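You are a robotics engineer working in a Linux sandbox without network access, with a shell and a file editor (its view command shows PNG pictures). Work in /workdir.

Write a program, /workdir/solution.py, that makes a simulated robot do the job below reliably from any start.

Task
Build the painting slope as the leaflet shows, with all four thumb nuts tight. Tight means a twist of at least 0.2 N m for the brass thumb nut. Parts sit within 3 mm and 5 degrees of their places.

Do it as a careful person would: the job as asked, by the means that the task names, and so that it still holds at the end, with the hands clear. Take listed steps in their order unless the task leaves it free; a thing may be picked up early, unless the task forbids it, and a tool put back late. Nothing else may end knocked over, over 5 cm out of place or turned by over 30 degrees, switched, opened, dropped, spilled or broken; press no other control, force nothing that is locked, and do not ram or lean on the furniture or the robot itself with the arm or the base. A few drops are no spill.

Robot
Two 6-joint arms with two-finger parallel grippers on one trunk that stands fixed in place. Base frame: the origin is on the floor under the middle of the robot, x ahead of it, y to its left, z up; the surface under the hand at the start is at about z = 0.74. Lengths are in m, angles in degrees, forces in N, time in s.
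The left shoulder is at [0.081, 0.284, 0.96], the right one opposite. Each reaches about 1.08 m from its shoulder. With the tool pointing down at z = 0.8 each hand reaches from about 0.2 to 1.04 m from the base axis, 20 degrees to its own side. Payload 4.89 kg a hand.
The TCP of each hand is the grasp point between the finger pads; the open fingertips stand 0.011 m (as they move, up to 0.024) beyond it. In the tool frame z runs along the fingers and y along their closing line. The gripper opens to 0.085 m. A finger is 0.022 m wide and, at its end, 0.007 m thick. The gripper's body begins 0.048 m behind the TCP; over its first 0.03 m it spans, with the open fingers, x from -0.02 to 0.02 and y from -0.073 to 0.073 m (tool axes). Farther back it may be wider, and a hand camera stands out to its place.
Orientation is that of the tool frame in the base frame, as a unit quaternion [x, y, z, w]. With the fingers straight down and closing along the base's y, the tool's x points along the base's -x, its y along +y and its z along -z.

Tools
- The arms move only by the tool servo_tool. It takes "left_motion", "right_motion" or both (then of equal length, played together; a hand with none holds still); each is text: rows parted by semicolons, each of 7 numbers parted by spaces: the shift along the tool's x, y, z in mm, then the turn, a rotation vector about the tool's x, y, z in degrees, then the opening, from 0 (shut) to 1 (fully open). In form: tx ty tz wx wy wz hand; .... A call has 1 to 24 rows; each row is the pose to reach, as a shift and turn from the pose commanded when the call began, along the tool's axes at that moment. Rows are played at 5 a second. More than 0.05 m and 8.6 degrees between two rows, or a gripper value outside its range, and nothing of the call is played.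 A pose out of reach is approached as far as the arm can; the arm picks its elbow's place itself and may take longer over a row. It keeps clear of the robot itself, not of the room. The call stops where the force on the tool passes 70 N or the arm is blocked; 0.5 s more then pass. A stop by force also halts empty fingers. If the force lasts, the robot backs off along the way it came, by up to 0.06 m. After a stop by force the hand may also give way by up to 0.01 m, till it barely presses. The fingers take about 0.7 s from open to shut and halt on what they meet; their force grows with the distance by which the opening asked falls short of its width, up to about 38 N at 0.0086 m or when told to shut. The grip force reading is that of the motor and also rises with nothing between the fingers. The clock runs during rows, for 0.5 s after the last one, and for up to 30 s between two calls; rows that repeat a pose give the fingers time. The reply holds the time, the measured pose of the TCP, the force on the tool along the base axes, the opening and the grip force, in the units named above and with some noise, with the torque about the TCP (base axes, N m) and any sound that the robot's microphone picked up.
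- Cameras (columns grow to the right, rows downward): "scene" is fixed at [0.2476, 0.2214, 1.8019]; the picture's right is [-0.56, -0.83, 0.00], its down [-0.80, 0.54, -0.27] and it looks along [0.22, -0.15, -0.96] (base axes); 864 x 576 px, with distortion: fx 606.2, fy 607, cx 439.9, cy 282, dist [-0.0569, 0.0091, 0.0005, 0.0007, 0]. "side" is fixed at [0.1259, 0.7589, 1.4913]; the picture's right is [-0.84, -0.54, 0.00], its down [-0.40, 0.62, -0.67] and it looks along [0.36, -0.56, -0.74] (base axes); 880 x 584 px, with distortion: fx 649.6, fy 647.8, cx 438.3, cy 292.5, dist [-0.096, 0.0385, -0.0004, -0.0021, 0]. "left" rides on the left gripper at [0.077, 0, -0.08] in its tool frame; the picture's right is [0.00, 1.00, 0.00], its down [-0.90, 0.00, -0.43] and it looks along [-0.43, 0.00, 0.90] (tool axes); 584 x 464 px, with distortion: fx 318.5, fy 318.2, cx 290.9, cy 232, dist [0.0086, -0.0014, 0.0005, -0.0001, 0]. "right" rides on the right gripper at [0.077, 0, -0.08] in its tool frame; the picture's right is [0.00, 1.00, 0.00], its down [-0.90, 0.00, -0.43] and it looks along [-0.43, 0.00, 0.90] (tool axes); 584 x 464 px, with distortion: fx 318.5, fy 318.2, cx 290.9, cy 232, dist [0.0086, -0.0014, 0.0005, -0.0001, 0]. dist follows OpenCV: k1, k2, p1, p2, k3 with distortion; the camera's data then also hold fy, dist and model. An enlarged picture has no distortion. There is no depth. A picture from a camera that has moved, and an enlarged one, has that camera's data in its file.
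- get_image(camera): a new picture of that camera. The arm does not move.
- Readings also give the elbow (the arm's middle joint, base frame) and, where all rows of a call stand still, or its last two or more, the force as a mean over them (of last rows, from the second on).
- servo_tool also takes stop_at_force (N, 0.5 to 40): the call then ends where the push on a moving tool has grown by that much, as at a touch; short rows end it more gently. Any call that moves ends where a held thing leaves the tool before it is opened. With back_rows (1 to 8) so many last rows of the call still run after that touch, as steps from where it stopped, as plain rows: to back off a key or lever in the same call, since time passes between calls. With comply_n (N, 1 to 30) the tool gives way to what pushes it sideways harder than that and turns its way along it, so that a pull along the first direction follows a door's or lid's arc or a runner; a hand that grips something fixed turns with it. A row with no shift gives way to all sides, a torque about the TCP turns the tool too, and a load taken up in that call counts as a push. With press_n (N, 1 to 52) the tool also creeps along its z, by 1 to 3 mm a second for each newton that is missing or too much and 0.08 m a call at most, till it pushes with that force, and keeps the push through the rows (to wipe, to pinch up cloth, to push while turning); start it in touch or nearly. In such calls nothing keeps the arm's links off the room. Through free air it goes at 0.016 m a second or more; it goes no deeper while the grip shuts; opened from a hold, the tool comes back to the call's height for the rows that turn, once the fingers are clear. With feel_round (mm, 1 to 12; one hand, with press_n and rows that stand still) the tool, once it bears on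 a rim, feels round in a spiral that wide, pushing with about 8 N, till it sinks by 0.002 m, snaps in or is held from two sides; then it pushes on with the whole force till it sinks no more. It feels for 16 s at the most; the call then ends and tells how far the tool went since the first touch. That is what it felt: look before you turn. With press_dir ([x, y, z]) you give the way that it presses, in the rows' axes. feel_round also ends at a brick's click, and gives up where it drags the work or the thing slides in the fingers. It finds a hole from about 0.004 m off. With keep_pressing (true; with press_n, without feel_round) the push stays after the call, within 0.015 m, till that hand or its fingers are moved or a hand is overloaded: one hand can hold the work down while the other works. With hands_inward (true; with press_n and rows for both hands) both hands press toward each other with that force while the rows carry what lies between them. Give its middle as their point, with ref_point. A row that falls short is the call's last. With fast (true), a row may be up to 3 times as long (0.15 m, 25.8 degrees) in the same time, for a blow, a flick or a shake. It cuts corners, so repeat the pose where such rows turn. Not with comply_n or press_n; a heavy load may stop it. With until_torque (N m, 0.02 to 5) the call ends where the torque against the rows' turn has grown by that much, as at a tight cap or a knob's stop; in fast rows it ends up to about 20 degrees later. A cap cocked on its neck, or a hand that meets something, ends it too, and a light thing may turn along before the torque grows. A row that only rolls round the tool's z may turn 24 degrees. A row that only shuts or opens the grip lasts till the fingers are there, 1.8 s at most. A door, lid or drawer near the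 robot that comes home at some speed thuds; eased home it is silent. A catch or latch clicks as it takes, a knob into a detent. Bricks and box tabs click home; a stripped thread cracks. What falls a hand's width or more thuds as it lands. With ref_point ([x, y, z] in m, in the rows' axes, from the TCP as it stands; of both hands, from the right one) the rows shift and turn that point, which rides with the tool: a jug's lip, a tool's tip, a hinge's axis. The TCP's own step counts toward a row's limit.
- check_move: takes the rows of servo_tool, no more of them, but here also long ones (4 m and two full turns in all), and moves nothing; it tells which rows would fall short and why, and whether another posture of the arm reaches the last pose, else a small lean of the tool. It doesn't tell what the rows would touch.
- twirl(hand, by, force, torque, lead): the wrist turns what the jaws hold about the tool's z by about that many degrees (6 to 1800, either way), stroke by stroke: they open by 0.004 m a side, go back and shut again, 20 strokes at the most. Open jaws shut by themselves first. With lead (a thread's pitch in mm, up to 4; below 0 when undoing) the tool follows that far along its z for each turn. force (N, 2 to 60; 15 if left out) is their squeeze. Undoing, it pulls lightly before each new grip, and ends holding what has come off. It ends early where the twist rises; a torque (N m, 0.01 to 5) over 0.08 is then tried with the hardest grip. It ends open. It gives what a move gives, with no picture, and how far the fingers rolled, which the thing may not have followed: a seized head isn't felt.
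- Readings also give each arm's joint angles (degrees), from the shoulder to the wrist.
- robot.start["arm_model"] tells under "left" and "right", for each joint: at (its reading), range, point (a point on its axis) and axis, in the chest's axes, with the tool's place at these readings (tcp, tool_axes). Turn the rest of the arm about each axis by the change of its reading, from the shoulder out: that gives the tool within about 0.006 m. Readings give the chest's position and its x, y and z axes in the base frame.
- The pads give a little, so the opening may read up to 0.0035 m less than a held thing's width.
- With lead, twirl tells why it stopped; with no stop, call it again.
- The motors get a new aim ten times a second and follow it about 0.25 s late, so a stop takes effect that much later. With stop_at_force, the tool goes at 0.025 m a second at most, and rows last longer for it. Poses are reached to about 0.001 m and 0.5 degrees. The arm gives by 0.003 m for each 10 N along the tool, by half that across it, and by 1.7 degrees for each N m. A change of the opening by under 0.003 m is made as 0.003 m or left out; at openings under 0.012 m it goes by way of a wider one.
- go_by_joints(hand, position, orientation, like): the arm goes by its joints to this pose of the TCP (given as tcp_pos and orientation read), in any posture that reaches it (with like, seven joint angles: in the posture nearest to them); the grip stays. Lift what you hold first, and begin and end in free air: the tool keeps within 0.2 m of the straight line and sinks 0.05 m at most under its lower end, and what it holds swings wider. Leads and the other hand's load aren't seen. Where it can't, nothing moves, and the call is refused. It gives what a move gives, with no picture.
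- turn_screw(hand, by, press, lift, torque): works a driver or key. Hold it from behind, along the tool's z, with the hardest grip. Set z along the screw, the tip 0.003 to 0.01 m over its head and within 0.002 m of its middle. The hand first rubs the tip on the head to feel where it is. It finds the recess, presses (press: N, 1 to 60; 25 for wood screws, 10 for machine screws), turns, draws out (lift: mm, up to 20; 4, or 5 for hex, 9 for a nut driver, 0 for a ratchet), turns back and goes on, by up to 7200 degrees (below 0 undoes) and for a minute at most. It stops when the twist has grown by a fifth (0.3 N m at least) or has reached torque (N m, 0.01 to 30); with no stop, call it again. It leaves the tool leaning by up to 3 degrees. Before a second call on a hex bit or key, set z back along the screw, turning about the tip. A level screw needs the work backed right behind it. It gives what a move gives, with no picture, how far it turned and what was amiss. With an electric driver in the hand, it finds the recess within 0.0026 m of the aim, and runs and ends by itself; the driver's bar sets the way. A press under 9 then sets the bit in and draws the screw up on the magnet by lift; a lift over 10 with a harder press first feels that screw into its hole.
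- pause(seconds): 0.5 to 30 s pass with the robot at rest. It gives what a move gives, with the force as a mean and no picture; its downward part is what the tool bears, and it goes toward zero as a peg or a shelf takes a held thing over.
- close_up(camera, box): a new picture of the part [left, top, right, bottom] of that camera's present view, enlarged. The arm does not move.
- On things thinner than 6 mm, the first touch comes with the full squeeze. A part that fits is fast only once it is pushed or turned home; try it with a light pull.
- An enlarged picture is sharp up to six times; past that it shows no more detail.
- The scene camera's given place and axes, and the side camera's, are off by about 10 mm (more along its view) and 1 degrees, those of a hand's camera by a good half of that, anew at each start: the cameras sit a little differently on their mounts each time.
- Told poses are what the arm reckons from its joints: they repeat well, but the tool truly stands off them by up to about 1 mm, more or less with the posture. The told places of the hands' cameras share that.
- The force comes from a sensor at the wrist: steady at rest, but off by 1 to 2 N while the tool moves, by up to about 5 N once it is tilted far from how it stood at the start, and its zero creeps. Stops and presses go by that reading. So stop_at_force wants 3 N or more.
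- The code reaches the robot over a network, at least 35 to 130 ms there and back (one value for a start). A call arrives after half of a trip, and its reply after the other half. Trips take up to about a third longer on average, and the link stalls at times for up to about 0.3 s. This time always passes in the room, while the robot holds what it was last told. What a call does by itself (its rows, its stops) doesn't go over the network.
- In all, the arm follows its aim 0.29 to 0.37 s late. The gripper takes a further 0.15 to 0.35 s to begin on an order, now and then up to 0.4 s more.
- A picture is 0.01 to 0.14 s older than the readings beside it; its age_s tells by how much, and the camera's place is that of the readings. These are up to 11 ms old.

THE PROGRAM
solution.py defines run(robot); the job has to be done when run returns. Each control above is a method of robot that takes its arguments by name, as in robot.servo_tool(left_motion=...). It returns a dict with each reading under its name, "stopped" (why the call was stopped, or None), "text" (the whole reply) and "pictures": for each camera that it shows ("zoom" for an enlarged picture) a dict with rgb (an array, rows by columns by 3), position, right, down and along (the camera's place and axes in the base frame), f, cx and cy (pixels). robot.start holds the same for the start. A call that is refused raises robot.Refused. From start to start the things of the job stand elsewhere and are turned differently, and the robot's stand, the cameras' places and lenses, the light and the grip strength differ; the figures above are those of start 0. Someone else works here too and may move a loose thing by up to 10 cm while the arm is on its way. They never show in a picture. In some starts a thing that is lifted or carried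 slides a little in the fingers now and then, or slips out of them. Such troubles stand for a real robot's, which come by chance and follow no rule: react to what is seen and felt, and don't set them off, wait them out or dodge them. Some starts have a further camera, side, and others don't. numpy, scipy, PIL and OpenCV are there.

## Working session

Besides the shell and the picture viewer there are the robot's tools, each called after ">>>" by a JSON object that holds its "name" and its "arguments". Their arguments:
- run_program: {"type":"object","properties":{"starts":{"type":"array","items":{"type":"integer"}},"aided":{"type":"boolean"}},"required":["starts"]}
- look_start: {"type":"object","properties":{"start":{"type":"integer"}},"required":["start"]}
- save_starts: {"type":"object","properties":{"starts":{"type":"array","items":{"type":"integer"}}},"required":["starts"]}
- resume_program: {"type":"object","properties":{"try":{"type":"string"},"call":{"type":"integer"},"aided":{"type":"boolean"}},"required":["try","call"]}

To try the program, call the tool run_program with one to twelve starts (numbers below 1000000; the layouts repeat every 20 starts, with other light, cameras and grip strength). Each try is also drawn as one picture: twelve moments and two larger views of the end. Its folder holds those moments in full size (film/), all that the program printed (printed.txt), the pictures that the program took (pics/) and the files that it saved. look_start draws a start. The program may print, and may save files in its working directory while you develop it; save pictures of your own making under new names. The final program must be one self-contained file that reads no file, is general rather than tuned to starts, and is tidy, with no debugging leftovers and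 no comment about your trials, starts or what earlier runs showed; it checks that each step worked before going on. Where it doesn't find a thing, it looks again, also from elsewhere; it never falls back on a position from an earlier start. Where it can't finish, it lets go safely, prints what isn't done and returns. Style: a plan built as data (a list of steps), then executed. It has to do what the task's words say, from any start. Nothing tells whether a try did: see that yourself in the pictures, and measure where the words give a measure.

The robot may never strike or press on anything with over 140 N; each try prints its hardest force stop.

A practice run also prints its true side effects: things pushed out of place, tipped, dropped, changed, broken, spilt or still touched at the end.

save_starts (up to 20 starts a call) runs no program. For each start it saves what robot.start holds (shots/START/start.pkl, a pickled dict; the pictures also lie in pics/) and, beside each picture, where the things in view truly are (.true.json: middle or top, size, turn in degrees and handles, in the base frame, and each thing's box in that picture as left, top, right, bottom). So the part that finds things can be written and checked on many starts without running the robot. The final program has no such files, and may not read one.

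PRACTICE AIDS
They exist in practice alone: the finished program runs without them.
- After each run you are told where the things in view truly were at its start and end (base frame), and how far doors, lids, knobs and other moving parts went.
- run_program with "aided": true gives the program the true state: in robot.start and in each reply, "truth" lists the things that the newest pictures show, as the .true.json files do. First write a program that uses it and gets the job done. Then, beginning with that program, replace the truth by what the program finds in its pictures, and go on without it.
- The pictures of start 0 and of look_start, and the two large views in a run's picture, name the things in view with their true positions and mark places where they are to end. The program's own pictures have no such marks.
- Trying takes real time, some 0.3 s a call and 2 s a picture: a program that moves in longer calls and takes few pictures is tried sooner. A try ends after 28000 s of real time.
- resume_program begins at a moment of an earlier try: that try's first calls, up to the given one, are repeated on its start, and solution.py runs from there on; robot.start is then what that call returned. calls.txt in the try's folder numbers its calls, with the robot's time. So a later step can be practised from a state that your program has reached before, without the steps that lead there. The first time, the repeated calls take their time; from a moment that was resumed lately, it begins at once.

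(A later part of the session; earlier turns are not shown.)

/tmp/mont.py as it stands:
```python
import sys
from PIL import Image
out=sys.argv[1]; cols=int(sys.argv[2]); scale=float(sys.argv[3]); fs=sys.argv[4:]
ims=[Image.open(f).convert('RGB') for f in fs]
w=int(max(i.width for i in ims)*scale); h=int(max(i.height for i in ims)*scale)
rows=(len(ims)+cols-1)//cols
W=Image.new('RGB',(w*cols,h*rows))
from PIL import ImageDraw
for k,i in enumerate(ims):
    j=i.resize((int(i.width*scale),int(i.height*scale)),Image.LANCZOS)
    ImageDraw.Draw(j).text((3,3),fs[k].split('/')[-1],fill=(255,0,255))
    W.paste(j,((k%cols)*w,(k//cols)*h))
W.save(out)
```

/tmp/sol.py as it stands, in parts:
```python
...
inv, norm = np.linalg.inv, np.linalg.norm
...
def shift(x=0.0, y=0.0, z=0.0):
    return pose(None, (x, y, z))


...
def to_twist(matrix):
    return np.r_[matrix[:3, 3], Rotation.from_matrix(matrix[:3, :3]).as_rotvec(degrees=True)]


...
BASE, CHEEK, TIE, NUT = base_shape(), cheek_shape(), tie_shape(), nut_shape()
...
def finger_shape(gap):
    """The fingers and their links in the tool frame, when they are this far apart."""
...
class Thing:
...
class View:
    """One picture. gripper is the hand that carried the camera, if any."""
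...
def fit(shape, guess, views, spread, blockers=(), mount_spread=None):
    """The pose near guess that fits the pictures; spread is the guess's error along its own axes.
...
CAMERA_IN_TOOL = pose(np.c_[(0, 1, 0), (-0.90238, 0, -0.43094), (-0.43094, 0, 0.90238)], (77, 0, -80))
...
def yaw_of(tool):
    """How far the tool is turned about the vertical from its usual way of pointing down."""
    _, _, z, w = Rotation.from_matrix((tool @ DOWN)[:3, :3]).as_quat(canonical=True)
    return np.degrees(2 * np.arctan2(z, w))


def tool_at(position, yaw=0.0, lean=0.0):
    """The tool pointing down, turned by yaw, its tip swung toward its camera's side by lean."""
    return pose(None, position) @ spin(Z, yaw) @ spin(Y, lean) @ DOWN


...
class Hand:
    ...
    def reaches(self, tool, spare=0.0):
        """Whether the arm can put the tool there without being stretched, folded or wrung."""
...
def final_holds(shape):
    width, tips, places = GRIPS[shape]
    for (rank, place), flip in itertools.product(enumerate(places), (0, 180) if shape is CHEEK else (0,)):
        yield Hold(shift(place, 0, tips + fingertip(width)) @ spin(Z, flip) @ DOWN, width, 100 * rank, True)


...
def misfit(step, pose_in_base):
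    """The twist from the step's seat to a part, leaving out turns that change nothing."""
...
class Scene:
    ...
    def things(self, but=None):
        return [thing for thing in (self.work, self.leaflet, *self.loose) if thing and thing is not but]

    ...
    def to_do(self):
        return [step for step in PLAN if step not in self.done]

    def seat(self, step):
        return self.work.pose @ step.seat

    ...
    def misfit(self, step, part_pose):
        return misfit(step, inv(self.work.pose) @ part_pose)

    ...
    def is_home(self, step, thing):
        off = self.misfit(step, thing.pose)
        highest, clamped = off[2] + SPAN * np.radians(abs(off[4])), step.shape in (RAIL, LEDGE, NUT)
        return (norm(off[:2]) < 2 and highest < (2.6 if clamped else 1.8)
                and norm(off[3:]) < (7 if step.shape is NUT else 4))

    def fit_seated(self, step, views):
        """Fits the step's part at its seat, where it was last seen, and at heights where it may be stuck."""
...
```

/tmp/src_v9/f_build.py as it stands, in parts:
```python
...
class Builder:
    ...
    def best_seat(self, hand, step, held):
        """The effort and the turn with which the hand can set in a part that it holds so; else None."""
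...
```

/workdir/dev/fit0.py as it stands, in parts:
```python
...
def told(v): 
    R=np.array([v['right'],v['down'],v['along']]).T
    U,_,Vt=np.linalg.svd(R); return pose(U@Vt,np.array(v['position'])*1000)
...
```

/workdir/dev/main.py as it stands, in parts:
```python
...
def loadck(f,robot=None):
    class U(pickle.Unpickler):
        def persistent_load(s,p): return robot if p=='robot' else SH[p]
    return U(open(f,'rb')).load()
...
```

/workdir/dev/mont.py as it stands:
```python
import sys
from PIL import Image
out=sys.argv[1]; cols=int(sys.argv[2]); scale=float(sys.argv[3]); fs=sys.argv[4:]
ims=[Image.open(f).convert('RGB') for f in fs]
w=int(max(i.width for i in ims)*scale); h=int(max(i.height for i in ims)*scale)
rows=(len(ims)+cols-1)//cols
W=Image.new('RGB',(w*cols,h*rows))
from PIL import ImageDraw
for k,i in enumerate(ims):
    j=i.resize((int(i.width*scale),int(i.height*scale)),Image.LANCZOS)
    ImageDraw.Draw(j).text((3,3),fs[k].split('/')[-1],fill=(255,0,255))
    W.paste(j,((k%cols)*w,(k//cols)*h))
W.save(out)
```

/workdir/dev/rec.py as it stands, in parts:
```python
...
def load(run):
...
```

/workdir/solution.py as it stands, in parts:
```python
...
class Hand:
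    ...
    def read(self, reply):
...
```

View /workdir/runs/033_start408/film.png

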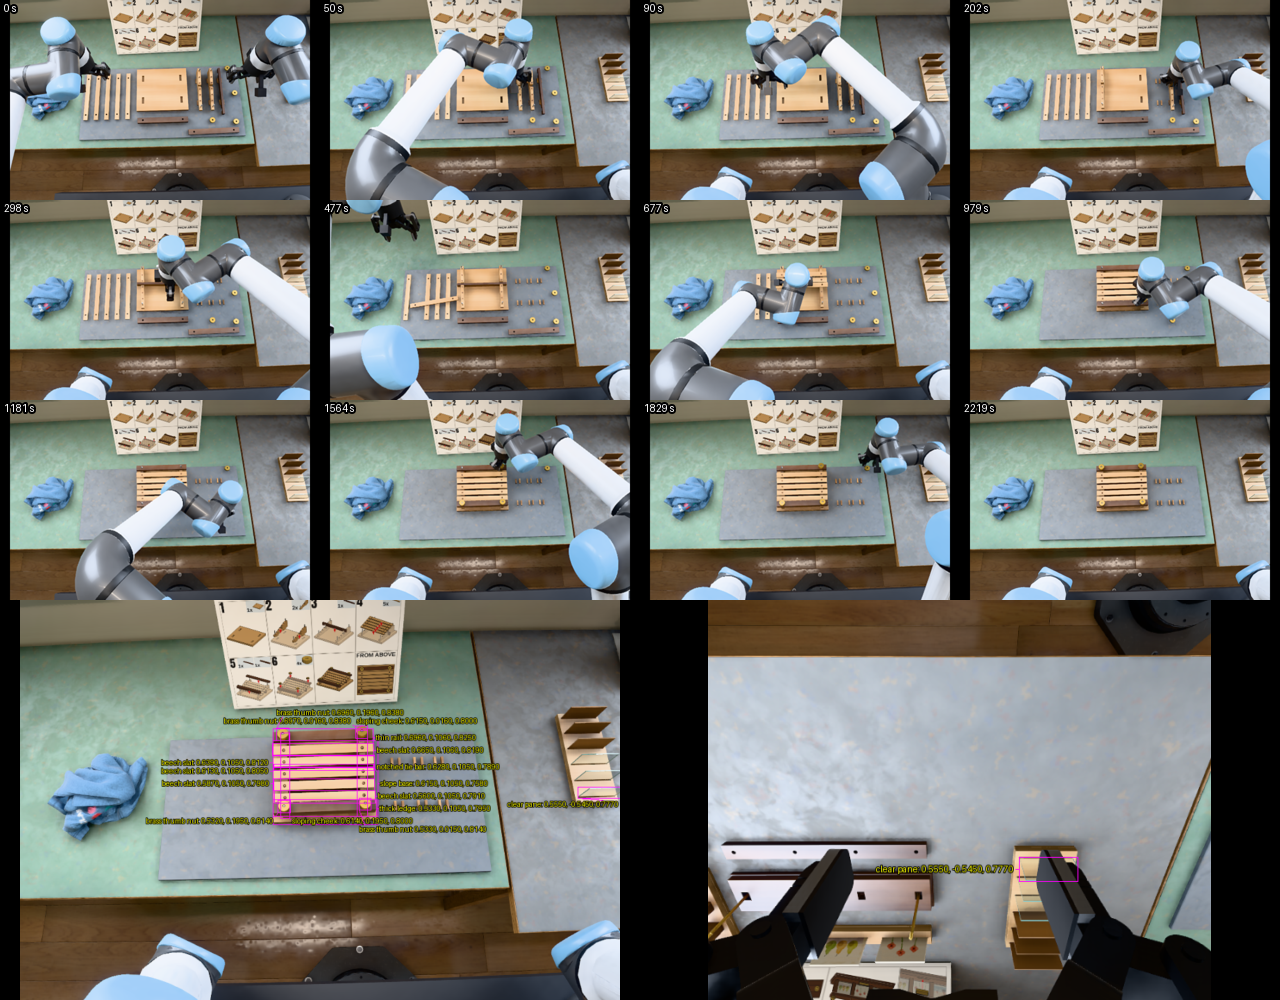

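```bash
cd /workdir; cp dev/stub.py solution.py; sed -n 270,292p src/f_build.py
```

```text
        last = fit(thing.shape, found.pose, [view], (0.5, 0.5, 0.5, 0.5, 0.3, 0.3), blockers)
        note("again", found.score, last.score, to_twist(inv(thing.pose) @ found.pose))  # build: drop
        if last.score < 0.45:
            raise Setback(f"the {thing.shape.name} is no longer where it was seen")
        thing.pose, target = found.pose, found.pose @ hold.tool
        self.tried.append(target)
        hand.feel(target @ shift(z=-22))
        if hand.go(target, stop_at_force=5):
            if apart(hand.pose, target)[0] > 3:
                raise Setback(f"the fingers met something beside the {thing.shape.name}")
            hand.fly(hand.aim @ shift(z=-1.5))
        hand.grip(0)
        held = squared(thing.shape, inv(hand.pose) @ thing.pose, hand.gap)
        note("gap", hand.gap, hold.width, hand.force)  # build: drop
        if held is None:
            raise Setback(f"the fingers missed the {thing.shape.name}")
        hand.load = Thing(thing.shape, held)

    def pick_up(self, grasp, thing, views):
        """Takes the thing and lifts it a little; puts it back if it sticks or slides in the fingers."""
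        hand = grasp.hand
        self.take(grasp, thing, views)
        self.scene.loose.remove(thing)
```

>>> {"name": "run_program", "arguments": {"starts": [407,408,404]}}

```text
start 407: the program ran to its end; ended at 1665 s after 484 calls; force stops 0; side effects: none; picture: runs/034_start407/film.png
truly, at the start (base frame, m): slope base middle [0.752, -0.018, 0.757], turned 93.0 degrees; sloping cheek middle [0.65, -0.17, 0.793], turned -90.0 degrees; sloping cheek middle [0.65, -0.225, 0.793], turned -90.0 degrees; notched tie bar middle [0.65, -0.275, 0.761], turned 0.0 degrees; beech slat middle [0.64, 0.168, 0.753], turned 0.0 degrees; beech slat middle [0.64, 0.217, 0.753], turned 0.0 degrees; beech slat middle [0.64, 0.266, 0.753], turned 0.0 degrees; beech slat middle [0.64, 0.315, 0.753], turned 0.0 degrees; beech slat middle [0.64, 0.364, 0.753], turned 0.0 degrees; thick ledge middle [0.512, 0.022, 0.761], turned 84.0 degrees; thin rail middle [0.462, 0.005, 0.755], turned -90.0 degrees; brass thumb nut middle [0.5, -0.33, 0.756], turned 90.0 degrees; brass thumb nut middle [0.743, -0.329, 0.756], turned 27.0 degrees; brass thumb nut middle [0.605, -0.368, 0.756], turned 0.0 degrees; brass thumb nut middle [0.795, -0.318, 0.749], turned 89.0 degrees; clear pane middle [0.689, -0.645, 0.777], turned -90.0 degrees
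truly, at the end (base frame, m): slope base middle [0.753, -0.019, 0.757], turned 93.0 degrees; sloping cheek middle [0.759, -0.109, 0.799], turned -87.0 degrees; sloping cheek middle [0.749, 0.071, 0.799], turned -87.0 degrees; notched tie bar middle [0.767, -0.018, 0.787], turned 93.0 degrees; beech slat middle [0.7, -0.022, 0.791], turned -87.0 degrees; beech slat middle [0.726, -0.021, 0.797], turned -87.0 degrees; beech slat middle [0.752, -0.019, 0.804], turned -87.0 degrees; beech slat middle [0.779, -0.018, 0.811], turned -87.0 degrees; beech slat middle [0.805, -0.017, 0.817], turned -87.0 degrees; thick ledge middle [0.672, -0.023, 0.795], turned -87.0 degrees; thin rail middle [0.836, -0.015, 0.822], turned -87.0 degrees; brass thumb nut middle [0.677, -0.113, 0.814], turned 118.0 degrees; brass thumb nut middle [0.841, -0.104, 0.835], turned 54.0 degrees; brass thumb nut middle [0.667, 0.066, 0.814], turned 26.0 degrees; brass thumb nut middle [0.832, 0.075, 0.835], turned 119.0 degrees; clear pane middle [0.605, -0.645, 0.777], turned -90.0 degrees

start 408: the program ran to its end; ended at 1983 s after 633 calls; force stops 0; side effects: none; picture: runs/034_start408/film.png
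truly, at the start (base frame, m): slope base middle [0.615, 0.105, 0.758], turned -90.0 degrees; sloping cheek middle [0.6, -0.07, 0.793], turned -90.0 degrees; sloping cheek middle [0.6, -0.125, 0.793], turned -90.0 degrees; notched tie bar middle [0.6, -0.175, 0.761], turned 0.0 degrees; beech slat middle [0.59, 0.268, 0.753], turned 0.0 degrees; beech slat middle [0.59, 0.317, 0.753], turned 0.0 degrees; beech slat middle [0.59, 0.366, 0.753], turned 0.0 degrees; beech slat middle [0.59, 0.415, 0.753], turned 0.0 degrees; beech slat middle [0.59, 0.464, 0.753], turned 0.0 degrees; thick ledge middle [0.465, 0.105, 0.761], turned -90.0 degrees; thin rail middle [0.41, -0.124, 0.755], turned -89.0 degrees; brass thumb nut middle [0.45, -0.23, 0.756], turned 90.0 degrees; brass thumb nut middle [0.46, -0.122, 0.756], turned 107.0 degrees; brass thumb nut middle [0.588, -0.24, 0.756], turned -15.0 degrees; brass thumb nut middle [0.718, -0.22, 0.756], turned 60.0 degrees; grey drawing board middle [0.56, 0.11, 0.748], turned -90.0 degrees
truly, at the end (base frame, m): slope base middle [0.614, 0.106, 0.758], turned -90.0 degrees; sloping cheek middle [0.613, 0.196, 0.8], turned -90.0 degrees; sloping cheek middle [0.614, 0.016, 0.8], turned -90.0 degrees; notched tie bar middle [0.627, 0.106, 0.789], turned 90.0 degrees; beech slat middle [0.559, 0.105, 0.791], turned -90.0 degrees; beech slat middle [0.586, 0.105, 0.798], turned -90.0 degrees; beech slat middle [0.638, 0.106, 0.812], turned -90.0 degrees; beech slat middle [0.664, 0.106, 0.819], turned -90.0 degrees; beech slat middle [0.612, 0.106, 0.805], turned -90.0 degrees; thick ledge middle [0.531, 0.105, 0.795], turned -90.0 degrees; thin rail middle [0.695, 0.106, 0.825], turned -90.0 degrees; brass thumb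 nut middle [0.532, 0.016, 0.814], turned 101.0 degrees; brass thumb nut middle [0.531, 0.195, 0.814], turned 127.0 degrees; brass thumb nut middle [0.696, 0.016, 0.838], turned 12.0 degrees; brass thumb nut middle [0.695, 0.196, 0.838], turned 94.0 degrees; blue painting shirt middle [0.595, 0.65, 0.77], its own corners (two of the hem, then the upper outer ends) [[0.672, 0.629, 0.742], [0.606, 0.679, 0.744], [0.607, 0.736, 0.741], [0.65, 0.561, 0.741]], the middle of its top edge [0.496, 0.675, 0.749], 18% lying open

start 404: the program ran to its end; ended at 1726 s after 525 calls; force stops 0; side effects: none; picture: runs/034_start404/film.png
truly, at the start (base frame, m): slope base middle [0.615, -0.045, 0.758], turned -90.0 degrees; sloping cheek middle [0.6, -0.22, 0.793], turned -90.0 degrees; sloping cheek middle [0.6, -0.275, 0.793], turned -90.0 degrees; notched tie bar middle [0.6, -0.325, 0.761], turned 0.0 degrees; beech slat middle [0.59, 0.118, 0.753], turned 0.0 degrees; beech slat middle [0.59, 0.167, 0.753], turned 0.0 degrees; beech slat middle [0.59, 0.216, 0.753], turned 0.0 degrees; beech slat middle [0.59, 0.265, 0.753], turned 0.0 degrees; beech slat middle [0.59, 0.314, 0.753], turned 0.0 degrees; thick ledge middle [0.465, -0.045, 0.761], turned -90.0 degrees; thin rail middle [0.399, -0.198, 0.755], turned -99.0 degrees; brass thumb nut middle [0.45, -0.38, 0.756], turned 90.0 degrees; brass thumb nut middle [0.459, -0.261, 0.756], turned 3.0 degrees; brass thumb nut middle [0.569, -0.396, 0.756], turned -93.0 degrees; brass thumb nut middle [0.692, -0.384, 0.756], turned 82.0 degrees; grey drawing board middle [0.56, -0.04, 0.748], turned -90.0 degrees
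truly, at the end (base frame, m): slope base middle [0.615, -0.044, 0.758], turned -90.0 degrees; sloping cheek middle [0.615, -0.134, 0.8], turned -90.0 degrees; sloping cheek middle [0.615, 0.046, 0.8], turned -90.0 degrees; notched tie bar middle [0.628, -0.044, 0.789], turned 90.0 degrees; beech slat middle [0.56, -0.044, 0.791], turned -90.0 degrees; beech slat middle [0.587, -0.044, 0.798], turned -90.0 degrees; beech slat middle [0.613, -0.044, 0.805], turned -90.0 degrees; beech slat middle [0.639, -0.044, 0.812], turned -90.0 degrees; beech slat middle [0.665, -0.044, 0.819], turned -90.0 degrees; thick ledge middle [0.533, -0.044, 0.795], turned -90.0 degrees; thin rail middle [0.696, -0.045, 0.825], turned -90.0 degrees; brass thumb nut middle [0.533, -0.134, 0.814], turned 114.0 degrees; brass thumb nut middle [0.533, 0.046, 0.814], turned 28.0 degrees; brass thumb nut middle [0.697, -0.134, 0.838], turned -105.0 degrees; brass thumb nut middle [0.697, 0.045, 0.838], turned 107.0 degrees; clear pane middle [0.555, -0.695, 0.777], turned -90.0 degrees
```

```bash
cd /workdir; cp /tmp/solution_033.py solution.py; for s in 404 407 408; do echo "## $s"; grep -v "in place" runs/034_start$s/out.txt | grep -E "^(cheek|tie|slat|thin|thick|thumb|last|UNDONE|Trace)" | cut -c1-170; done; grep -n "twirl" runs/033_start408/calls.txt; python - <<'E'
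import json,glob
fs=sorted(glob.glob('/workdir/runs/033_start408/pics/*.json'),key=lambda f:int(f.split('/')[-1].split('_')[0]))
print(len(fs)); print(open(fs[-1]).read()[:700])
E
```

```text
## 404
thumb nut 3: the right arm was stopped: stopped in row 1 (right hand): the held thing left the tool; the commanded pose is now the measured one
UNDONE []
## 407
UNDONE []
## 408
thumb nut 1: the right arm was stopped: stopped in row 2 (right hand): the held thing left the tool; the commanded pose is now the measured one
thumb nut 4: the right arm has no free way
thumb nut 4: the right hand does not reach the nut
UNDONE []
460:460 1048.7 s twirl
464:464 1121.7 s twirl
468:468 1144.6 s twirl
493:493 1275.3 s twirl
497:497 1357.4 s twirl
522:522 1483.6 s twirl
526:526 1557.2 s twirl
530:530 1579.4 s twirl
657:657 1934.7 s twirl
702:702 2099.7 s twirl
706:706 2121.8 s twirl
275
{"position": [0.582, -0.08, 0.9888], "right": [-0.9849, 0.173, -0.0042], "down": [0.1289, 0.7502, 0.6485], "along": [0.1153, 0.6382, -0.7612], "f": 318.5, "cx": 290.9, "cy": 232.0, "fy": 318.2, "dist": [0.0086, -0.0014, 0.0005, -0.0001, 0], "model": "radial", "age_s": 0.122}
```

```bash
cd /workdir; awk '/== 13 thumb nut 4/{f=1} f' runs/034_start408/out.txt | grep -v "stays\|loose" | cut -c1-220 | head -50; awk '/== 13 thumb nut 4/{print $7; exit}' runs/034_start408/out.txt
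```

```text
== 13 thumb nut 4 call 462  real 1295 cpu 98
inspected left nut 0.82 [ 717.55 -220.05  757.18] [-1.04 -1.06  1.32] 2.2
grasp right 1110.6 True 38 [ 0.    0.   20.03  0.    0.    0.  ] 0.01 2.2
inspected right nut 0.77 [ 718.69 -219.31  755.76] [ 1.14  0.74 -1.43] 6.06
thumb nut 4: the right arm has no free way
== 13 thumb nut 4 call 475 lost real 1317 cpu 106
work found 0.8 [ 0.08 -0.54  0.85 -0.01 -0.22 -0.14]
== 13 thumb nut 4 call 512  real 1370 cpu 123
inspected left nut 0.77 [ 718.22 -220.16  756.44] [ 0.1  -0.62  0.46] 5.1
grasp right 1117.62 True 38 [  0.     0.    20.03   0.     0.   -60.  ] -1.02 5.1
inspected right nut 0.78 [ 718.83 -219.17  755.97] [ 0.61  1.   -0.47] 3.29
again 0.77 0.74 [ 0.14 -0.09 -0.03 -0.14 -1.86  0.  ]
gap 25.9 26 [ 0.4  -0.18  0.78]
way out 0
held 0.98 1.0 [ 0.27  0.15  0.01  3.6   0.57 -0.  ] 25.9 66
held 0.99 0.99 [ 0.03 -0.08  0.07 -0.15  0.06 -0.  ] 25.6 64
work 0.82 0.88 [-0.27  0.76 -0.68 -0.01 -0.    0.13]
off [-1.44  0.5   0.2  -0.02  0.23 -0.12]
held 0.97 0.99 [ 0.01  0.01 -0.01 -0.08  0.03 -0.  ] 25.6 64
work 0.81 0.85 [-0.01  0.22 -0.28 -0.    0.    0.02]
off [-0.55  0.12 -0.43 -0.1   0.26 -0.14]
down [0.31 0.44 6.07 0.25 0.   0.  ] [ 2.92 -0.58  2.21]
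down [0.31 0.44 6.07 0.25 0.   0.  ] [ 2.92 -0.58  2.21]
twirl  [ -0.98  -0.5   22.69   2.5   -2.99 -39.76] 38.5
thumb nut 4: the right hand does not reach the nut
== 13 thumb nut 4 call 538 lost real 1513 cpu 129
work found 0.79 [-0.15 -0.37  1.21 -0.    0.04  0.09]
== 13 thumb nut 4 call 577  real 1569 cpu 145
twirl  [  0.76  -1.24  20.66   0.02  -0.36 -81.33] 38.9
twirl the twist at the wrist rose to the torque asked for [ 0.65 -1.24 22.76 -0.07  0.15 18.66] 38.5
seated 0.86 0.97 [ 0.19 -0.1   0.54  0.77  0.    0.  ]
thumb nut 4: in place
== 13 thumb nut 4 call 592 lost real 1695 cpu 145
work found 0.8 [ 0.42  0.37  0.25  0.1  -0.29  0.09]
UNDONE []
462
```

```bash
cd /workdir; sed -n 463,478p runs/034_start408/calls.log | cut -c1-200; cat > /tmp/t_r.py <<'E'
import sys,time; sys.path[:0]=['/workdir/dev','/workdir/src']
from main import *
from f_build import *
np.set_printoptions(precision=1,suppress=True)
b,lost,n=loadck('runs/034_start408/ck462.pkl')
scene=b.scene; step=scene.to_do()[0]; thing=scene.loose[0]
print(thing.middle,scene.leaflet.pose, scene.seat(step)[:3,3])
for h in b.hands:
    print(h.side,h.aim[:3,3],yaw_of(h.aim),h.barred,b.best_seat(h,step,inv(next(final_holds(NUT)).tool)))
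    for yaw in range(-90,91,30):
        t=tool_at(scene.seat(step)[:3,3]+(0,0,20),yaw); print('  seat',yaw,[h.reaches(shift(z=r)@t,s) for r in (0,80) for s in (5,0,-15)], end='')
        t=tool_at(thing.middle+(0,0,20),yaw); print('  nut',[h.reaches(shift(z=r)@t,s) for r in (0,60) for s in (5,-15)])
E
python /tmp/t_r.py
```

```text
463 1299s(2.7) servo_tool ['right'] {} p[352.6, -701.0, 1050.9] F[0.2, 0.1, 0.5] T[0.0, 0.04, 0.0] g85.3/0N 
464 1299s(0.4) servo_tool ['right'] {} p[352.9, -700.9, 1050.9] F[0.2, -0.1, 0.4] T[0.04, 0.04, 0.01] g85.3/0N 
465 1302s(2.0) servo_tool ['left'] {} p[638.0, -99.3, 908.6] F[0.2, 1.0, 0.6] T[-0.12, 0.07, 0.0] g85.3/0N 
466 1302s(0.4) servo_tool ['left'] {} p[638.0, -99.1, 908.6] F[0.3, 1.0, 0.3] T[-0.13, 0.09, 0.0] g85.3/0N 
467 1303s(0.6) get_image [] {'camera': 'left'} 
468 1303s(0.9) servo_tool ['left'] {} p[638.1, -229.1, 908.4] F[0.6, 1.4, 0.6] T[-0.17, 0.14, -0.01] g85.3/0N 
469 1304s(0.6) get_image [] {'camera': 'left'} 
470 1309s(2.8) servo_tool ['left'] {} p[373.7, 625.3, 1038.2] F[0.7, 0.5, 0.3] T[-0.04, 0.13, -0.02] g85.3/0N 
471 1310s(0.7) servo_tool ['left'] {} p[351.3, 700.1, 1050.0] F[0.9, 0.3, 0.2] T[-0.01, 0.15, 0.0] g85.3/0N 
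472 1311s(1.6) servo_tool ['right'] {} p[688.1, -289.2, 909.5] F[-0.2, -0.3, 0.6] T[0.06, -0.04, 0.01] g85.3/0N 
473 1312s(0.6) get_image [] {'camera': 'right'} 
474 1313s(0.9) servo_tool ['right'] {} p[687.7, -149.6, 909.8] F[0.1, -0.3, 0.4] T[0.06, 0.0, 0.0] g85.3/0N 
475 1314s(0.6) get_image [] {'camera': 'right'} 
476 1319s(1.5) pause [] {'seconds': 0.5} 
477 1319s(0.4) pause [] {'seconds': 0.5} 
478 1320s(0.4) servo_tool ['right'] {} p[687.7, -149.7, 909.8] F[0.1, -0.5, 0.4] T[0.07, -0.02, 0.0] g85.3/0N 
[ 718.6 -219.   755.9] [[  1.   -0.    0.  824.4]
 [  0.    1.    0.  122. ]
 [ -0.   -0.    1.  744.3]
 [  0.    0.    0.    1. ]] [695.8 196.1 840. ]
right [665.7  86.3 990.1] -0.05196283308482502 [] None
  seat -90 [np.True_, np.True_, np.True_, np.False_, np.True_, np.True_]  nut [np.True_, np.True_, np.True_, np.True_]
  seat -60 [np.True_, np.True_, np.True_, np.False_, np.True_, np.True_]  nut [np.True_, np.True_, np.True_, np.True_]
  seat -30 [np.True_, np.True_, np.True_, np.False_, np.True_, np.True_]  nut [np.True_, np.True_, np.True_, np.True_]
  seat 0 [np.True_, np.True_, np.True_, np.False_, np.True_, np.True_]  nut [np.True_, np.True_, np.True_, np.True_]
  seat 30 [np.True_, np.True_, np.True_, np.False_, np.True_, np.True_]  nut [np.True_, np.True_, np.True_, np.True_]
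  seat 60 [np.True_, np.True_, np.True_, np.False_, np.True_, np.True_]  nut [np.True_, np.True_, np.True_, np.True_]
  seat 90 [np.True_, np.True_, np.True_, np.False_, np.True_, np.True_]  nut [np.True_, np.True_, np.True_, np.True_]
left [ 350.  700. 1050.] 0.0 [] (np.float64(203.05798116672318), array([[ 0.7, -0.7,  0. ,  0. ],
       [ 0.7,  0.7,  0. ,  0. ],
       [ 0. ,  0. ,  1. ,  0. ],
       [ 0. ,  0. ,  0. ,  1. ]]))
  seat -90 [np.True_, np.True_, np.True_, np.True_, np.True_, np.True_]  nut [np.False_, np.True_, np.False_, np.True_]
  seat -60 [np.True_, np.True_, np.True_, np.True_, np.True_, np.True_]  nut [np.False_, np.True_, np.False_, np.True_]
  seat -30 [np.True_, np.True_, np.True_, np.True_, np.True_, np.True_]  nut [np.False_, np.True_, np.False_, np.True_]
  seat 0 [np.True_, np.True_, np.True_, np.True_, np.True_, np.True_]  nut [np.False_, np.True_, np.False_, np.True_]
  seat 30 [np.True_, np.True_, np.True_, np.True_, np.True_, np.True_]  nut [np.False_, np.True_, np.False_, np.True_]
  seat 60 [np.True_, np.True_, np.True_, np.True_, np.True_, np.True_]  nut [np.False_, np.True_, np.False_, np.True_]
  seat 90 [np.True_, np.True_, np.True_, np.True_, np.True_, np.True_]  nut [np.False_, np.True_, np.False_, np.True_]
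```

```bash
cd /workdir; python - <<'E'
import glob
r='/workdir/runs/033_start408'
fs=sorted((f for f in glob.glob(r+'/pics/*.png') if '/000_' not in f),key=lambda f:int(f.split('/')[-1].split('_')[0]))
cs=[l.split() for l in open(r+'/calls.txt')]
gi=[c for c in cs if c[3]=='get_image']
sel=[(c[0],c[1],f) for c,f in zip(gi,fs) if 235<float(c[1])<440]
print([(a,b,f.split('/')[-1]) for a,b,f in sel])
open('/tmp/sel.txt','w').write(' '.join(f for _,_,f in sel[:12]))
E
python dev/mont.py /tmp/m.png 4 0.62 $(cat /tmp/sel.txt)
```

```text
[('108', '235.5', '132_right.png'), ('111', '242.6', '136_right.png'), ('116', '250.4', '141_right.png'), ('119', '268.4', '145_right.png'), ('121', '270.5', '147_right.png'), ('123', '272.2', '149_right.png'), ('125', '274.9', '151_right.png'), ('129', '281.0', '155_right.png'), ('131', '283.4', '158_right.png'), ('137', '294.7', '164_right.png'), ('139', '297.1', '166_right.png'), ('147', '313.7', '175_left.png'), ('149', '316.5', '178_left.png'), ('151', '319.5', '180_left.png'), ('153', '322.1', '182_left.png'), ('156', '330.9', '185_right.png'), ('158', '333.7', '188_right.png'), ('160', '336.7', '190_right.png'), ('162', '339.3', '192_right.png'), ('164', '349.6', '194_right.png'), ('166', '352.2', '197_right.png'), ('168', '356.3', '199_right.png'), ('170', '358.6', '201_right.png'), ('172', '361.1', '203_right.png'), ('174', '363.5', '205_right.png'), ('176', '367.5', '207_right.png'), ('178', '370.1', '209_right.png'), ('181', '388.6', '213_left.png'), ('183', '391.0', '215_left.png'), ('190', '407.6', '223_left.png'), ('192', '410.0', '225_left.png'), ('194', '415.2', '227_left.png'), ('196', '417.6', '229_left.png'), ('199', '424.7', '232_left.png'), ('204', '432.3', '238_left.png')]
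```

View /tmp/m.png

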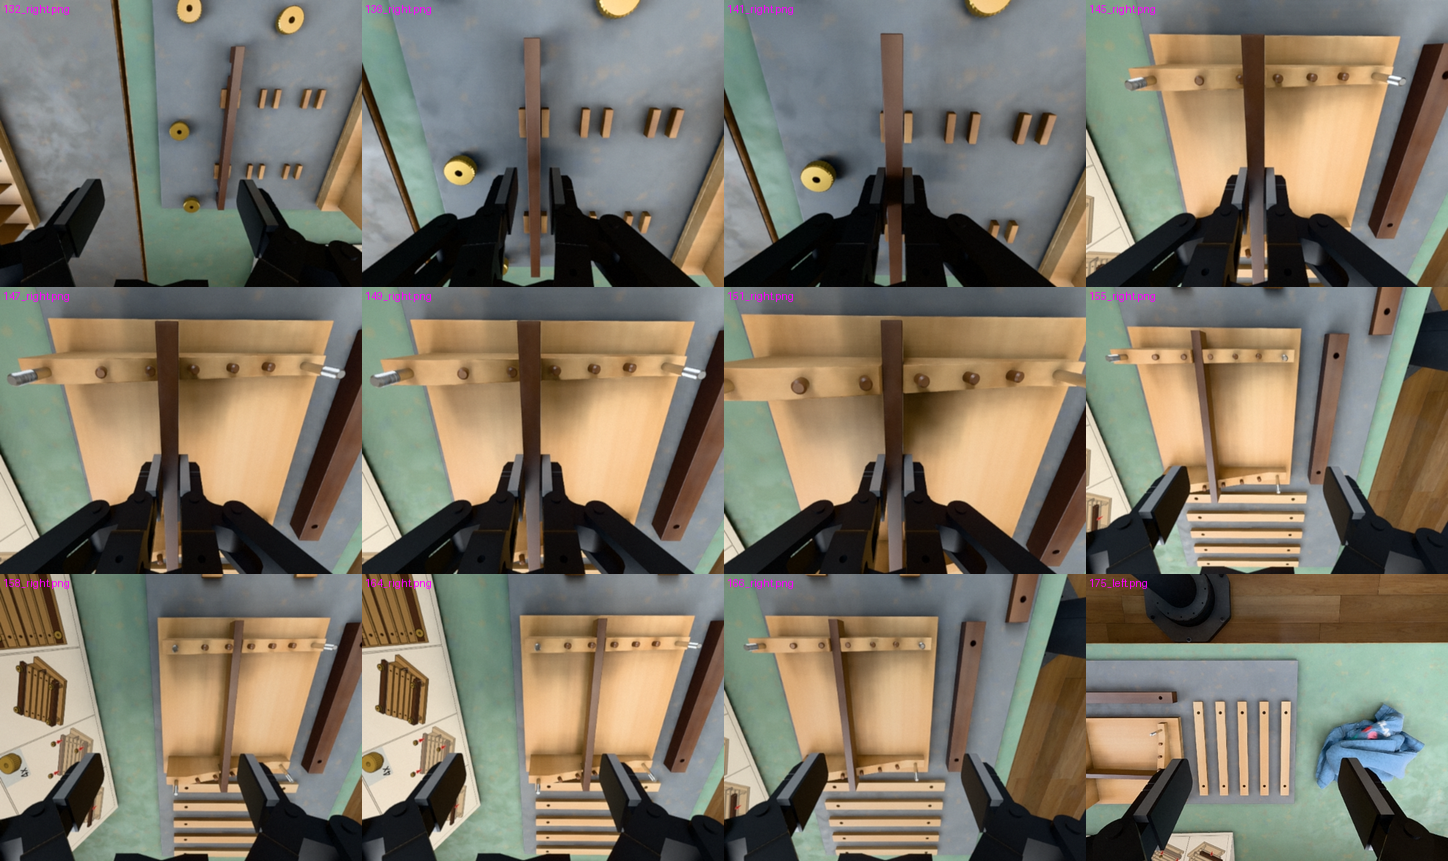

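```bash
cd /workdir; python - <<'E'
import glob,re,numpy as np
np.set_printoptions(precision=2,suppress=True,linewidth=200)
D={}
for f in sorted(glob.glob('runs/02[6-9]*/out.txt')+glob.glob('runs/03*/out.txt')):
    step=None
    for l in open(f):
        m=re.match(r'== \d+ (\D+)',l)
        if m: step=m.group(1).replace(' call','').strip()
        if l.startswith('seated'):
            v=[float(x) for x in re.findall(r'-?\d+\.?\d*(?:e-?\d+)?',l)]
            D.setdefault(step,[]).append((v,f))
for k,vs in D.items():
    a=np.array([v for v,_ in vs]); print(k,len(a),'score min %.2f'%a[:,0].min(),'mean',a[:,2:].mean(0),'sd',a[:,2:].std(0),'max',abs(a[:,2:]).max(0))
for v,f in D['tie bar']: print(np.array(v),f[5:17])
E
```

```text
thumb nut 54 score min 0.73 mean [0.21 0.02 0.56 0.49 0.   0.  ] sd [0.26 0.27 0.49 0.24 0.   0.  ] max [0.63 0.58 1.88 1.   0.   0.  ]
cheek 42 score min 0.77 mean [-0.02  0.05  0.24  0.13 -0.11 -0.  ] sd [0.25 0.2  0.26 0.18 0.14 0.11] max [0.62 0.45 0.89 0.53 0.52 0.26]
tie bar 21 score min 0.84 mean [-0.08 -0.21  0.31 -0.11  0.15 -0.03] sd [0.27 0.21 0.23 0.22 0.16 0.08] max [0.42 0.59 0.77 0.51 0.36 0.18]
slat 105 score min 0.82 mean [ 0.04  0.14 -0.03  0.14 -0.01 -0.01] sd [0.32 0.19 0.23 0.34 0.1  0.09] max [0.74 0.65 0.73 1.08 0.24 0.21]
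thin rail 21 score min 0.73 mean [-0.2  -0.31  0.48  0.06  0.08  0.04] sd [0.51 0.37 2.57 0.5  0.32 0.15] max [ 1.06  1.16 11.92  1.09  0.64  0.36]
thick ledge 25 score min 0.78 mean [-0.06 -0.3   2.86  0.23  0.11  0.01] sd [0.49 0.24 6.36 0.24 0.16 0.14] max [ 0.88  0.98 24.45  0.74  0.44  0.39]
[ 0.88  1.   -0.26 -0.43  0.46 -0.12  0.18 -0.18] 028_start218
[ 0.9   1.    0.38 -0.59  0.38  0.05  0.26 -0.03] 028_start300
[ 0.87  1.    0.32  0.01  0.59  0.19  0.24 -0.06] 028_start302
[ 0.89  1.   -0.35  0.02  0.25 -0.38  0.2   0.06] 028_start306
[ 0.88  1.   -0.29 -0.26  0.77 -0.23  0.02 -0.09] 028_start307
[ 0.89  1.   -0.24 -0.02  0.31  0.36 -0.21  0.08] 028_start312
[ 0.85  1.   -0.32 -0.01  0.32 -0.36  0.16  0.01] 028_start313
[ 0.85  1.   -0.21 -0.46  0.49 -0.2  -0.09  0.04] 028_start316
[ 0.9   1.   -0.42 -0.34 -0.06 -0.31  0.16 -0.13] 028_start317
[ 0.88  1.   -0.29 -0.29  0.27 -0.51  0.36  0.02] 030_start321
[ 0.85  1.   -0.15 -0.25 -0.22 -0.27  0.16  0.16] 030_start323
[ 0.9   1.    0.05 -0.43  0.51 -0.02  0.29 -0.16] 030_start324
[ 0.86  1.   -0.26 -0.19  0.38 -0.34  0.01  0.01] 030_start326
[ 0.84  1.    0.21 -0.25  0.14 -0.16  0.11  0.04] 030_start327
[ 0.85  1.   -0.01 -0.31 -0.07 -0.14  0.18 -0.15] 030_start329
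[ 0.89  1.    0.28 -0.1   0.24 -0.13  0.31 -0.05] 030_start333
[ 0.88  1.    0.37 -0.02  0.27  0.1  -0.19  0.04] 030_start335
[ 0.9   1.   -0.33 -0.58  0.59 -0.1   0.29 -0.04] 030_start338
[ 0.91  1.    0.3   0.02  0.37  0.19  0.22 -0.08] 034_start404
[ 0.85  1.   -0.26  0.07  0.42 -0.15  0.27 -0.04] 034_start407
[ 0.88  1.   -0.19  0.05  0.2   0.21  0.31 -0.05] 034_start408
```

```bash
cd /workdir; sed -n 42,216p src/b_vision.py; grep "==" runs/034_start408/out.txt | head -5
```

```text
class View:
    """One picture. gripper is the hand that carried the camera, if any."""

    def __init__(self, camera, picture, gripper=None):
        self.camera, self.gripper = camera, gripper
        self.rgb = picture["rgb"]  # build: drop
        self.smooth = cv2.GaussianBlur(picture["rgb"].astype(np.uint16) * 256, (0, 0), 0.7)
        self.size = np.array(self.smooth.shape[1::-1])
        self.focal = np.array([picture["f"], picture.get("fy", picture["f"])])
        self.centre = np.array([picture["cx"], picture["cy"]]) - 0.5
        self.lens = np.array(picture.get("dist", np.zeros(5)), float)
        axes = Rotation.from_matrix(np.c_[picture["right"], picture["down"], picture["along"]])
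        self.told = pose(axes.as_matrix(), np.array(picture["position"]) * 1000)

    @property
    def pose(self):
        return self.told @ self.camera.mount

    def project(self, points):
        local = apply(inv(self.pose), points)
        x, y = np.clip(local[:, :2] / np.maximum(local[:, 2:], 1e-3), -1.5, 1.5).T
        k1, k2, p1, p2, k3 = self.lens
        r = x * x + y * y
        swell = 1 + r * (k1 + r * (k2 + r * k3))
        return np.c_[x * swell + 2 * p1 * x * y + p2 * (r + 2 * x * x),
                     y * swell + p1 * (r + 2 * y * y) + 2 * p2 * x * y] * self.focal + self.centre

    def inside(self, pixels, border=3):
        return ((pixels > border) & (pixels < self.size - 1 - border)).all(axis=-1)

    def colours(self, pixels):
        pixels = pixels.astype(np.float32)
        return cv2.remap(self.smooth, pixels[..., 0], pixels[..., 1], cv2.INTER_LINEAR,
                         borderMode=cv2.BORDER_REPLICATE) / np.float32(256)

    def sees(self, points, blockers):
        """Which points are in the picture with neither the fingers nor a blocker before them."""
        seen = self.inside(self.project(points))
        eye = self.pose[:3, 3]
        hiders = [(thing, -0.15) for thing in blockers] + ([(self.gripper, 1.2)] if self.gripper else [])
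        for thing, grow in hiders:
            if seen.any():
                back = inv(thing.pose)
                seen[seen] = ~thing.shape.hides(apply(back, eye), apply(back, points[seen]), grow)
        return seen


@dataclass
class Edges:
    """What pictures show across a thing's edges, one row for each point on them."""
    offsets: np.ndarray      # pixels from the expected edge to the best few edges found
    strengths: np.ndarray    # how sharp those are, 0 to 1
    slopes: np.ndarray       # pixels for each unit of twist of the thing, then of the camera's mount
    noise: np.ndarray        # pixels by which a true edge may be off
    scales: np.ndarray       # pixels for each mm
    marks: np.ndarray        # whether the point is on a hole, slot or peg


def merged(points, tangents, pixels, along, scales):
    """Which edge points run so close beside a nearer edge that the picture shows only that one."""
    a, b = cKDTree(pixels).query_pairs(4 + 3.5 * scales.max(), output_type="ndarray").T
    step = pixels[b] - pixels[a]
    close = ((abs(step[:, 0] * along[a, 1] - step[:, 1] * along[a, 0]) < 4)
             & (abs((tangents[a] * tangents[b]).sum(axis=1)) > 0.999)
             & (norm(np.cross(points[b] - points[a], tangents[a]), axis=1) > 7))
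    return np.isin(np.arange(len(points)), np.where(scales[a] < scales[b], a, b)[close])


def find_edges(thing, view, blockers, reach):
    """Searches the picture up to reach (mm) to both sides of each visible edge of the thing."""
    eye = view.pose[:3, 3]
    local, tangents, marks = thing.shape.edges_from(apply(inv(thing.pose), eye))
    points = apply(thing.pose, local)
    pixels = view.project(points)
    along = view.project(apply(thing.pose, local + 0.1 * tangents)) - pixels
    scales = view.focal[0] / norm(points - eye, axis=1)
    keep = view.sees(points, [thing, *blockers]) & (norm(along, axis=1) > 0.025 * scales)
    if not keep.any():
        return None
    along = unit(along)
    keep[keep] = ~merged(local[keep], tangents[keep], pixels[keep], along[keep], scales[keep])
    points, pixels, along, scales, marks = (column[keep] for column in (points, pixels, along, scales, marks))
    across = np.c_[-along[:, 1], along[:, 0]]
    limits = np.clip(reach * scales, 1.5, 40)
    steps = np.arange(-np.ceil(limits.max()) - 1, np.ceil(limits.max()) + 1.1, 0.5)
    line = pixels[:, None] + across[:, None] * steps[:, None]
    sideways = (along * np.clip(0.6 * scales, 0.5, 2.5)[:, None])[:, None]
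    profile = sum(view.colours(line + k * sideways) for k in (-1, -0.5, 0, 0.5, 1)) / 5
    contrast = norm(profile[:, 2:] - profile[:, :-2], axis=2) * view.inside(line[:, 1:-1], 1)
    before, middle, after = contrast[:, :-2], contrast[:, 1:-1], contrast[:, 2:]
    places = steps[2:-2] + 0.25 * (before - after) / np.minimum(before - 2 * middle + after, -1e-6)
    peaks = np.where((middle > before) & (middle >= after) & (abs(places) < limits[:, None]), middle, 0)
    best = np.argsort(-peaks, axis=1)[:, :4]
    peaks, offsets = np.take_along_axis(peaks, best, 1), np.take_along_axis(places, best, 1)
    strengths = np.clip((peaks - 2.5) / 9, 0, 1)
    gradient = np.stack([((view.project(points + 0.1 * axis) - pixels) * across).sum(axis=1) / 0.1
                         for axis in (X, Y, Z)], axis=1)
    slopes = []
    for holder, sign in ((thing.pose, 1), (view.pose, -1)):
        pull = sign * gradient @ holder[:3, :3]
        slopes += [pull, np.radians(np.cross(apply(inv(holder), points), pull))]
    return Edges(np.where(strengths > 0, offsets, 1e3), strengths, np.hstack(slopes),
                 np.hypot(0.35, 0.12 * scales), scales, marks)


def gather_edges(thing, views, blockers, reach):
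    found = [edges for edges in (find_edges(thing, view, blockers, reach) for view in views) if edges]
    if found:
        return Edges(*(np.concatenate(column) for column in zip(*(vars(e).values() for e in found))))


def agreement(edges, twists, blur):
    """For each twist and point: how well a found edge agrees, and how far off that edge is."""
    misses = edges.offsets - (twists @ edges.slopes.T)[..., None]
    width = np.hypot(edges.noise, blur * edges.scales)[:, None]
    fits = edges.strengths / (1 + (misses / (2 * width)) ** 2) ** 2
    best = fits.argmax(axis=-1)[..., None]
    return np.take_along_axis(fits, best, -1)[..., 0], np.take_along_axis(misses, best, -1)[..., 0]


def settle(edges, twist, so_far, spread, blurs):
    """Robust least squares for the twist, which with so_far should stay within spread of zero."""
    for blur in blurs:
        weights, misses = agreement(edges, twist, blur)
        weights = weights / (edges.noise ** 2 + (blur * edges.scales) ** 2) / 8
        information = edges.slopes.T @ (weights[:, None] * edges.slopes) + np.diag(spread ** -2.0)
        twist = twist + np.linalg.solve(information, edges.slopes.T @ (weights * misses)
                                        - (so_far + twist) / spread ** 2)
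    return twist


@dataclass
class Fit:
    pose: np.ndarray
    score: float = 0.0       # the share of the visible edges that the pictures show
    marks: float = 0.0       # the same for holes, slots and pegs alone; 1 if none is in view
    count: int = 0


def fit(shape, guess, views, spread, blockers=(), mount_spread=None):
    """The pose near guess that fits the pictures; spread is the guess's error along its own axes.

    With mount_spread the mount of the views' camera is corrected as well.
    """
    thing, camera = Thing(shape, guess), views[0].camera
    first_mount = camera.mount
    spread = np.r_[spread, np.full(6, 1e-6) if mount_spread is None else mount_spread].astype(float)
    reach, random = None, np.random.default_rng(0)
    for final in (False, False, False, True):
        if reach is None:
            lever = np.radians(norm(shape.corners, axis=1).max())
            reach = 2.0 * norm(np.r_[spread[:3], spread[6:9]], np.inf) + 1.5 * lever * spread[5] + 0.5
            edges = gather_edges(thing, views, blockers, reach)
            if edges is None:
                return Fit(guess)
            few = Edges(*(column[::1 + len(column) // 250] for column in vars(edges).values()))
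            draws = np.r_[np.zeros((1, 12)), random.normal(size=(600, 12)) * spread]
            draws = draws[np.argsort(-agreement(few, draws, reach / 10)[0].sum(axis=1))[:8]]
            blurs = np.repeat(np.geomspace(reach / 8, 0.1, 5), 2)
            draws = np.array([settle(few, draw, np.zeros(12), spread, blurs) for draw in draws])
            merit = agreement(few, draws, 0.1)[0].mean(axis=1) - 0.004 * ((draws / spread) ** 2).sum(axis=1)
            twist = draws[merit.argmax()]
        else:
            edges = gather_edges(thing, views, blockers, 1.5)
            if edges is None:
                return Fit(guess)
            so_far = np.r_[to_twist(inv(guess) @ thing.pose), to_twist(inv(first_mount) @ camera.mount)]
            blurs = (0, 0, 0) if final else (0.3, 0.3, 0.15, 0.15, 0, 0)
            twist = settle(edges, np.zeros(12), so_far, spread, blurs)
        thing.pose = thing.pose @ from_twist(twist[:6])
        if mount_spread is not None:
            camera.mount = camera.mount @ from_twist(twist[6:])
    weights, misses = agreement(edges, twist, 0)
    shown = (weights > 0.03) / (1 + (misses / (2.2 * edges.noise)) ** 4)
    return Fit(thing.pose, shown.mean(), shown[edges.marks].mean() if edges.marks.any() else 1.0, len(shown))
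== 0 cheek 1 call 0 lost real 0 cpu 0
== 0 cheek 1 call 54  real 95 cpu 29
== 1 cheek 2 call 80  real 141 cpu 31
== 2 tie bar call 105  real 175 cpu 33
== 3 slat 1 call 132  real 215 cpu 36
```

```bash
cd /workdir; cat > /tmp/t_tie.py <<'E'
import sys,time,json; sys.path[:0]=['/workdir/dev','/workdir/src']
from main import *
from f_build import *
from PIL import Image
np.set_printoptions(precision=2,suppress=True)
b,lost,n=loadck('runs/034_start408/ck105.pkl')
scene=b.scene; step=scene.to_do()[0]; hand=b.hands[0]; work=scene.work
def view(n):
    p=json.load(open('runs/033_start408/pics/%d_right.json'%n)); p['rgb']=np.array(Image.open('runs/033_start408/pics/%d_right.png'%n).convert('RGB'))
    v=View(hand.camera,p); v.gripper=Thing(finger_shape(85),v.told@inv(CAMERA_IN_TOOL)); return v
scene.loose=[t for t in scene.loose if t.shape is not TIE]
for pair in ((155,158),(164,166)):
    views=[view(n) for n in pair]
    expected=Thing(step.shape,scene.seat(step))
    f=fit(work.shape, work.pose, views, (2, 2, 1, 0.3, 0.3, 0.7), [expected, *scene.loose]); print(f.score,to_twist(inv(work.pose)@f.pose)); work.pose=f.pose
    found=scene.fit_seated(step,views); print(found.score,found.count,scene.misfit(step,found.pose),scene.is_home(step,Thing(TIE,found.pose)))
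    for sp in (0.1,0.5,1,2):
        g=fit(TIE,scene.seat(step),views,np.array((0.7, 0.7, 2, 1.5, 1.5, 0.5))*sp/2,scene.things()); print('  ',sp,g.score,scene.misfit(step,g.pose))
E
python /tmp/t_tie.py; sed -n 126,145p runs/033_start408/calls.txt | tr '\n' ';'
```

```text
0.7775309085692055 [ 0.06 -0.39  0.34  0.31 -0.21 -0.06]
0.8622346284711245 292 [-0.26  0.29  7.89 -0.16 -3.85  0.41] False
   0.1 0.20514538061272708 [ 0.   -0.    0.01  0.    0.01  0.  ]
   0.5 0.24319363432913532 [ 0.04 -0.09  0.17 -0.04  0.12  0.07]
   1 0.28960831765348416 [ 0.29 -0.31  0.66  0.11  0.13  0.14]
   2 0.8622346284711245 [-0.26  0.29  7.89 -0.16 -3.85  0.41]
0.7812029155040883 [ 0.1   0.05 -0.26  0.06  0.03  0.01]
0.8804939774810164 292 [-0.28  0.4   7.58  0.7  -3.95  0.35] False
   0.1 0.23328192859581678 [ 0.   -0.01  0.01 -0.    0.    0.  ]
   0.5 0.2530183748257661 [ 0.03 -0.14  0.16  0.03 -0.07  0.07]
   1 0.37598437403365903 [ 0.02 -0.74  1.5   0.34 -0.62 -0.12]
   2 0.8804939774810164 [-0.28  0.4   7.58  0.7  -3.95  0.35]
126 276.5 s servo_tool;127 278.8 s servo_tool;128 280.9 s servo_tool;129 281.0 s get_image;130 283.3 s servo_tool;131 283.4 s get_image;132 286.8 s servo_tool;133 288.5 s servo_tool;134 291.0 s servo_tool;135 292.3 s servo_tool;136 294.6 s servo_tool;137 294.7 s get_image;138 297.0 s servo_tool;139 297.1 s get_image;140 298.3 s pause;141 299.4 s pause;142 300.5 s servo_tool;143 304.0 s servo_tool;144 309.6 s servo_tool;145 310.5 s servo_tool;
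```

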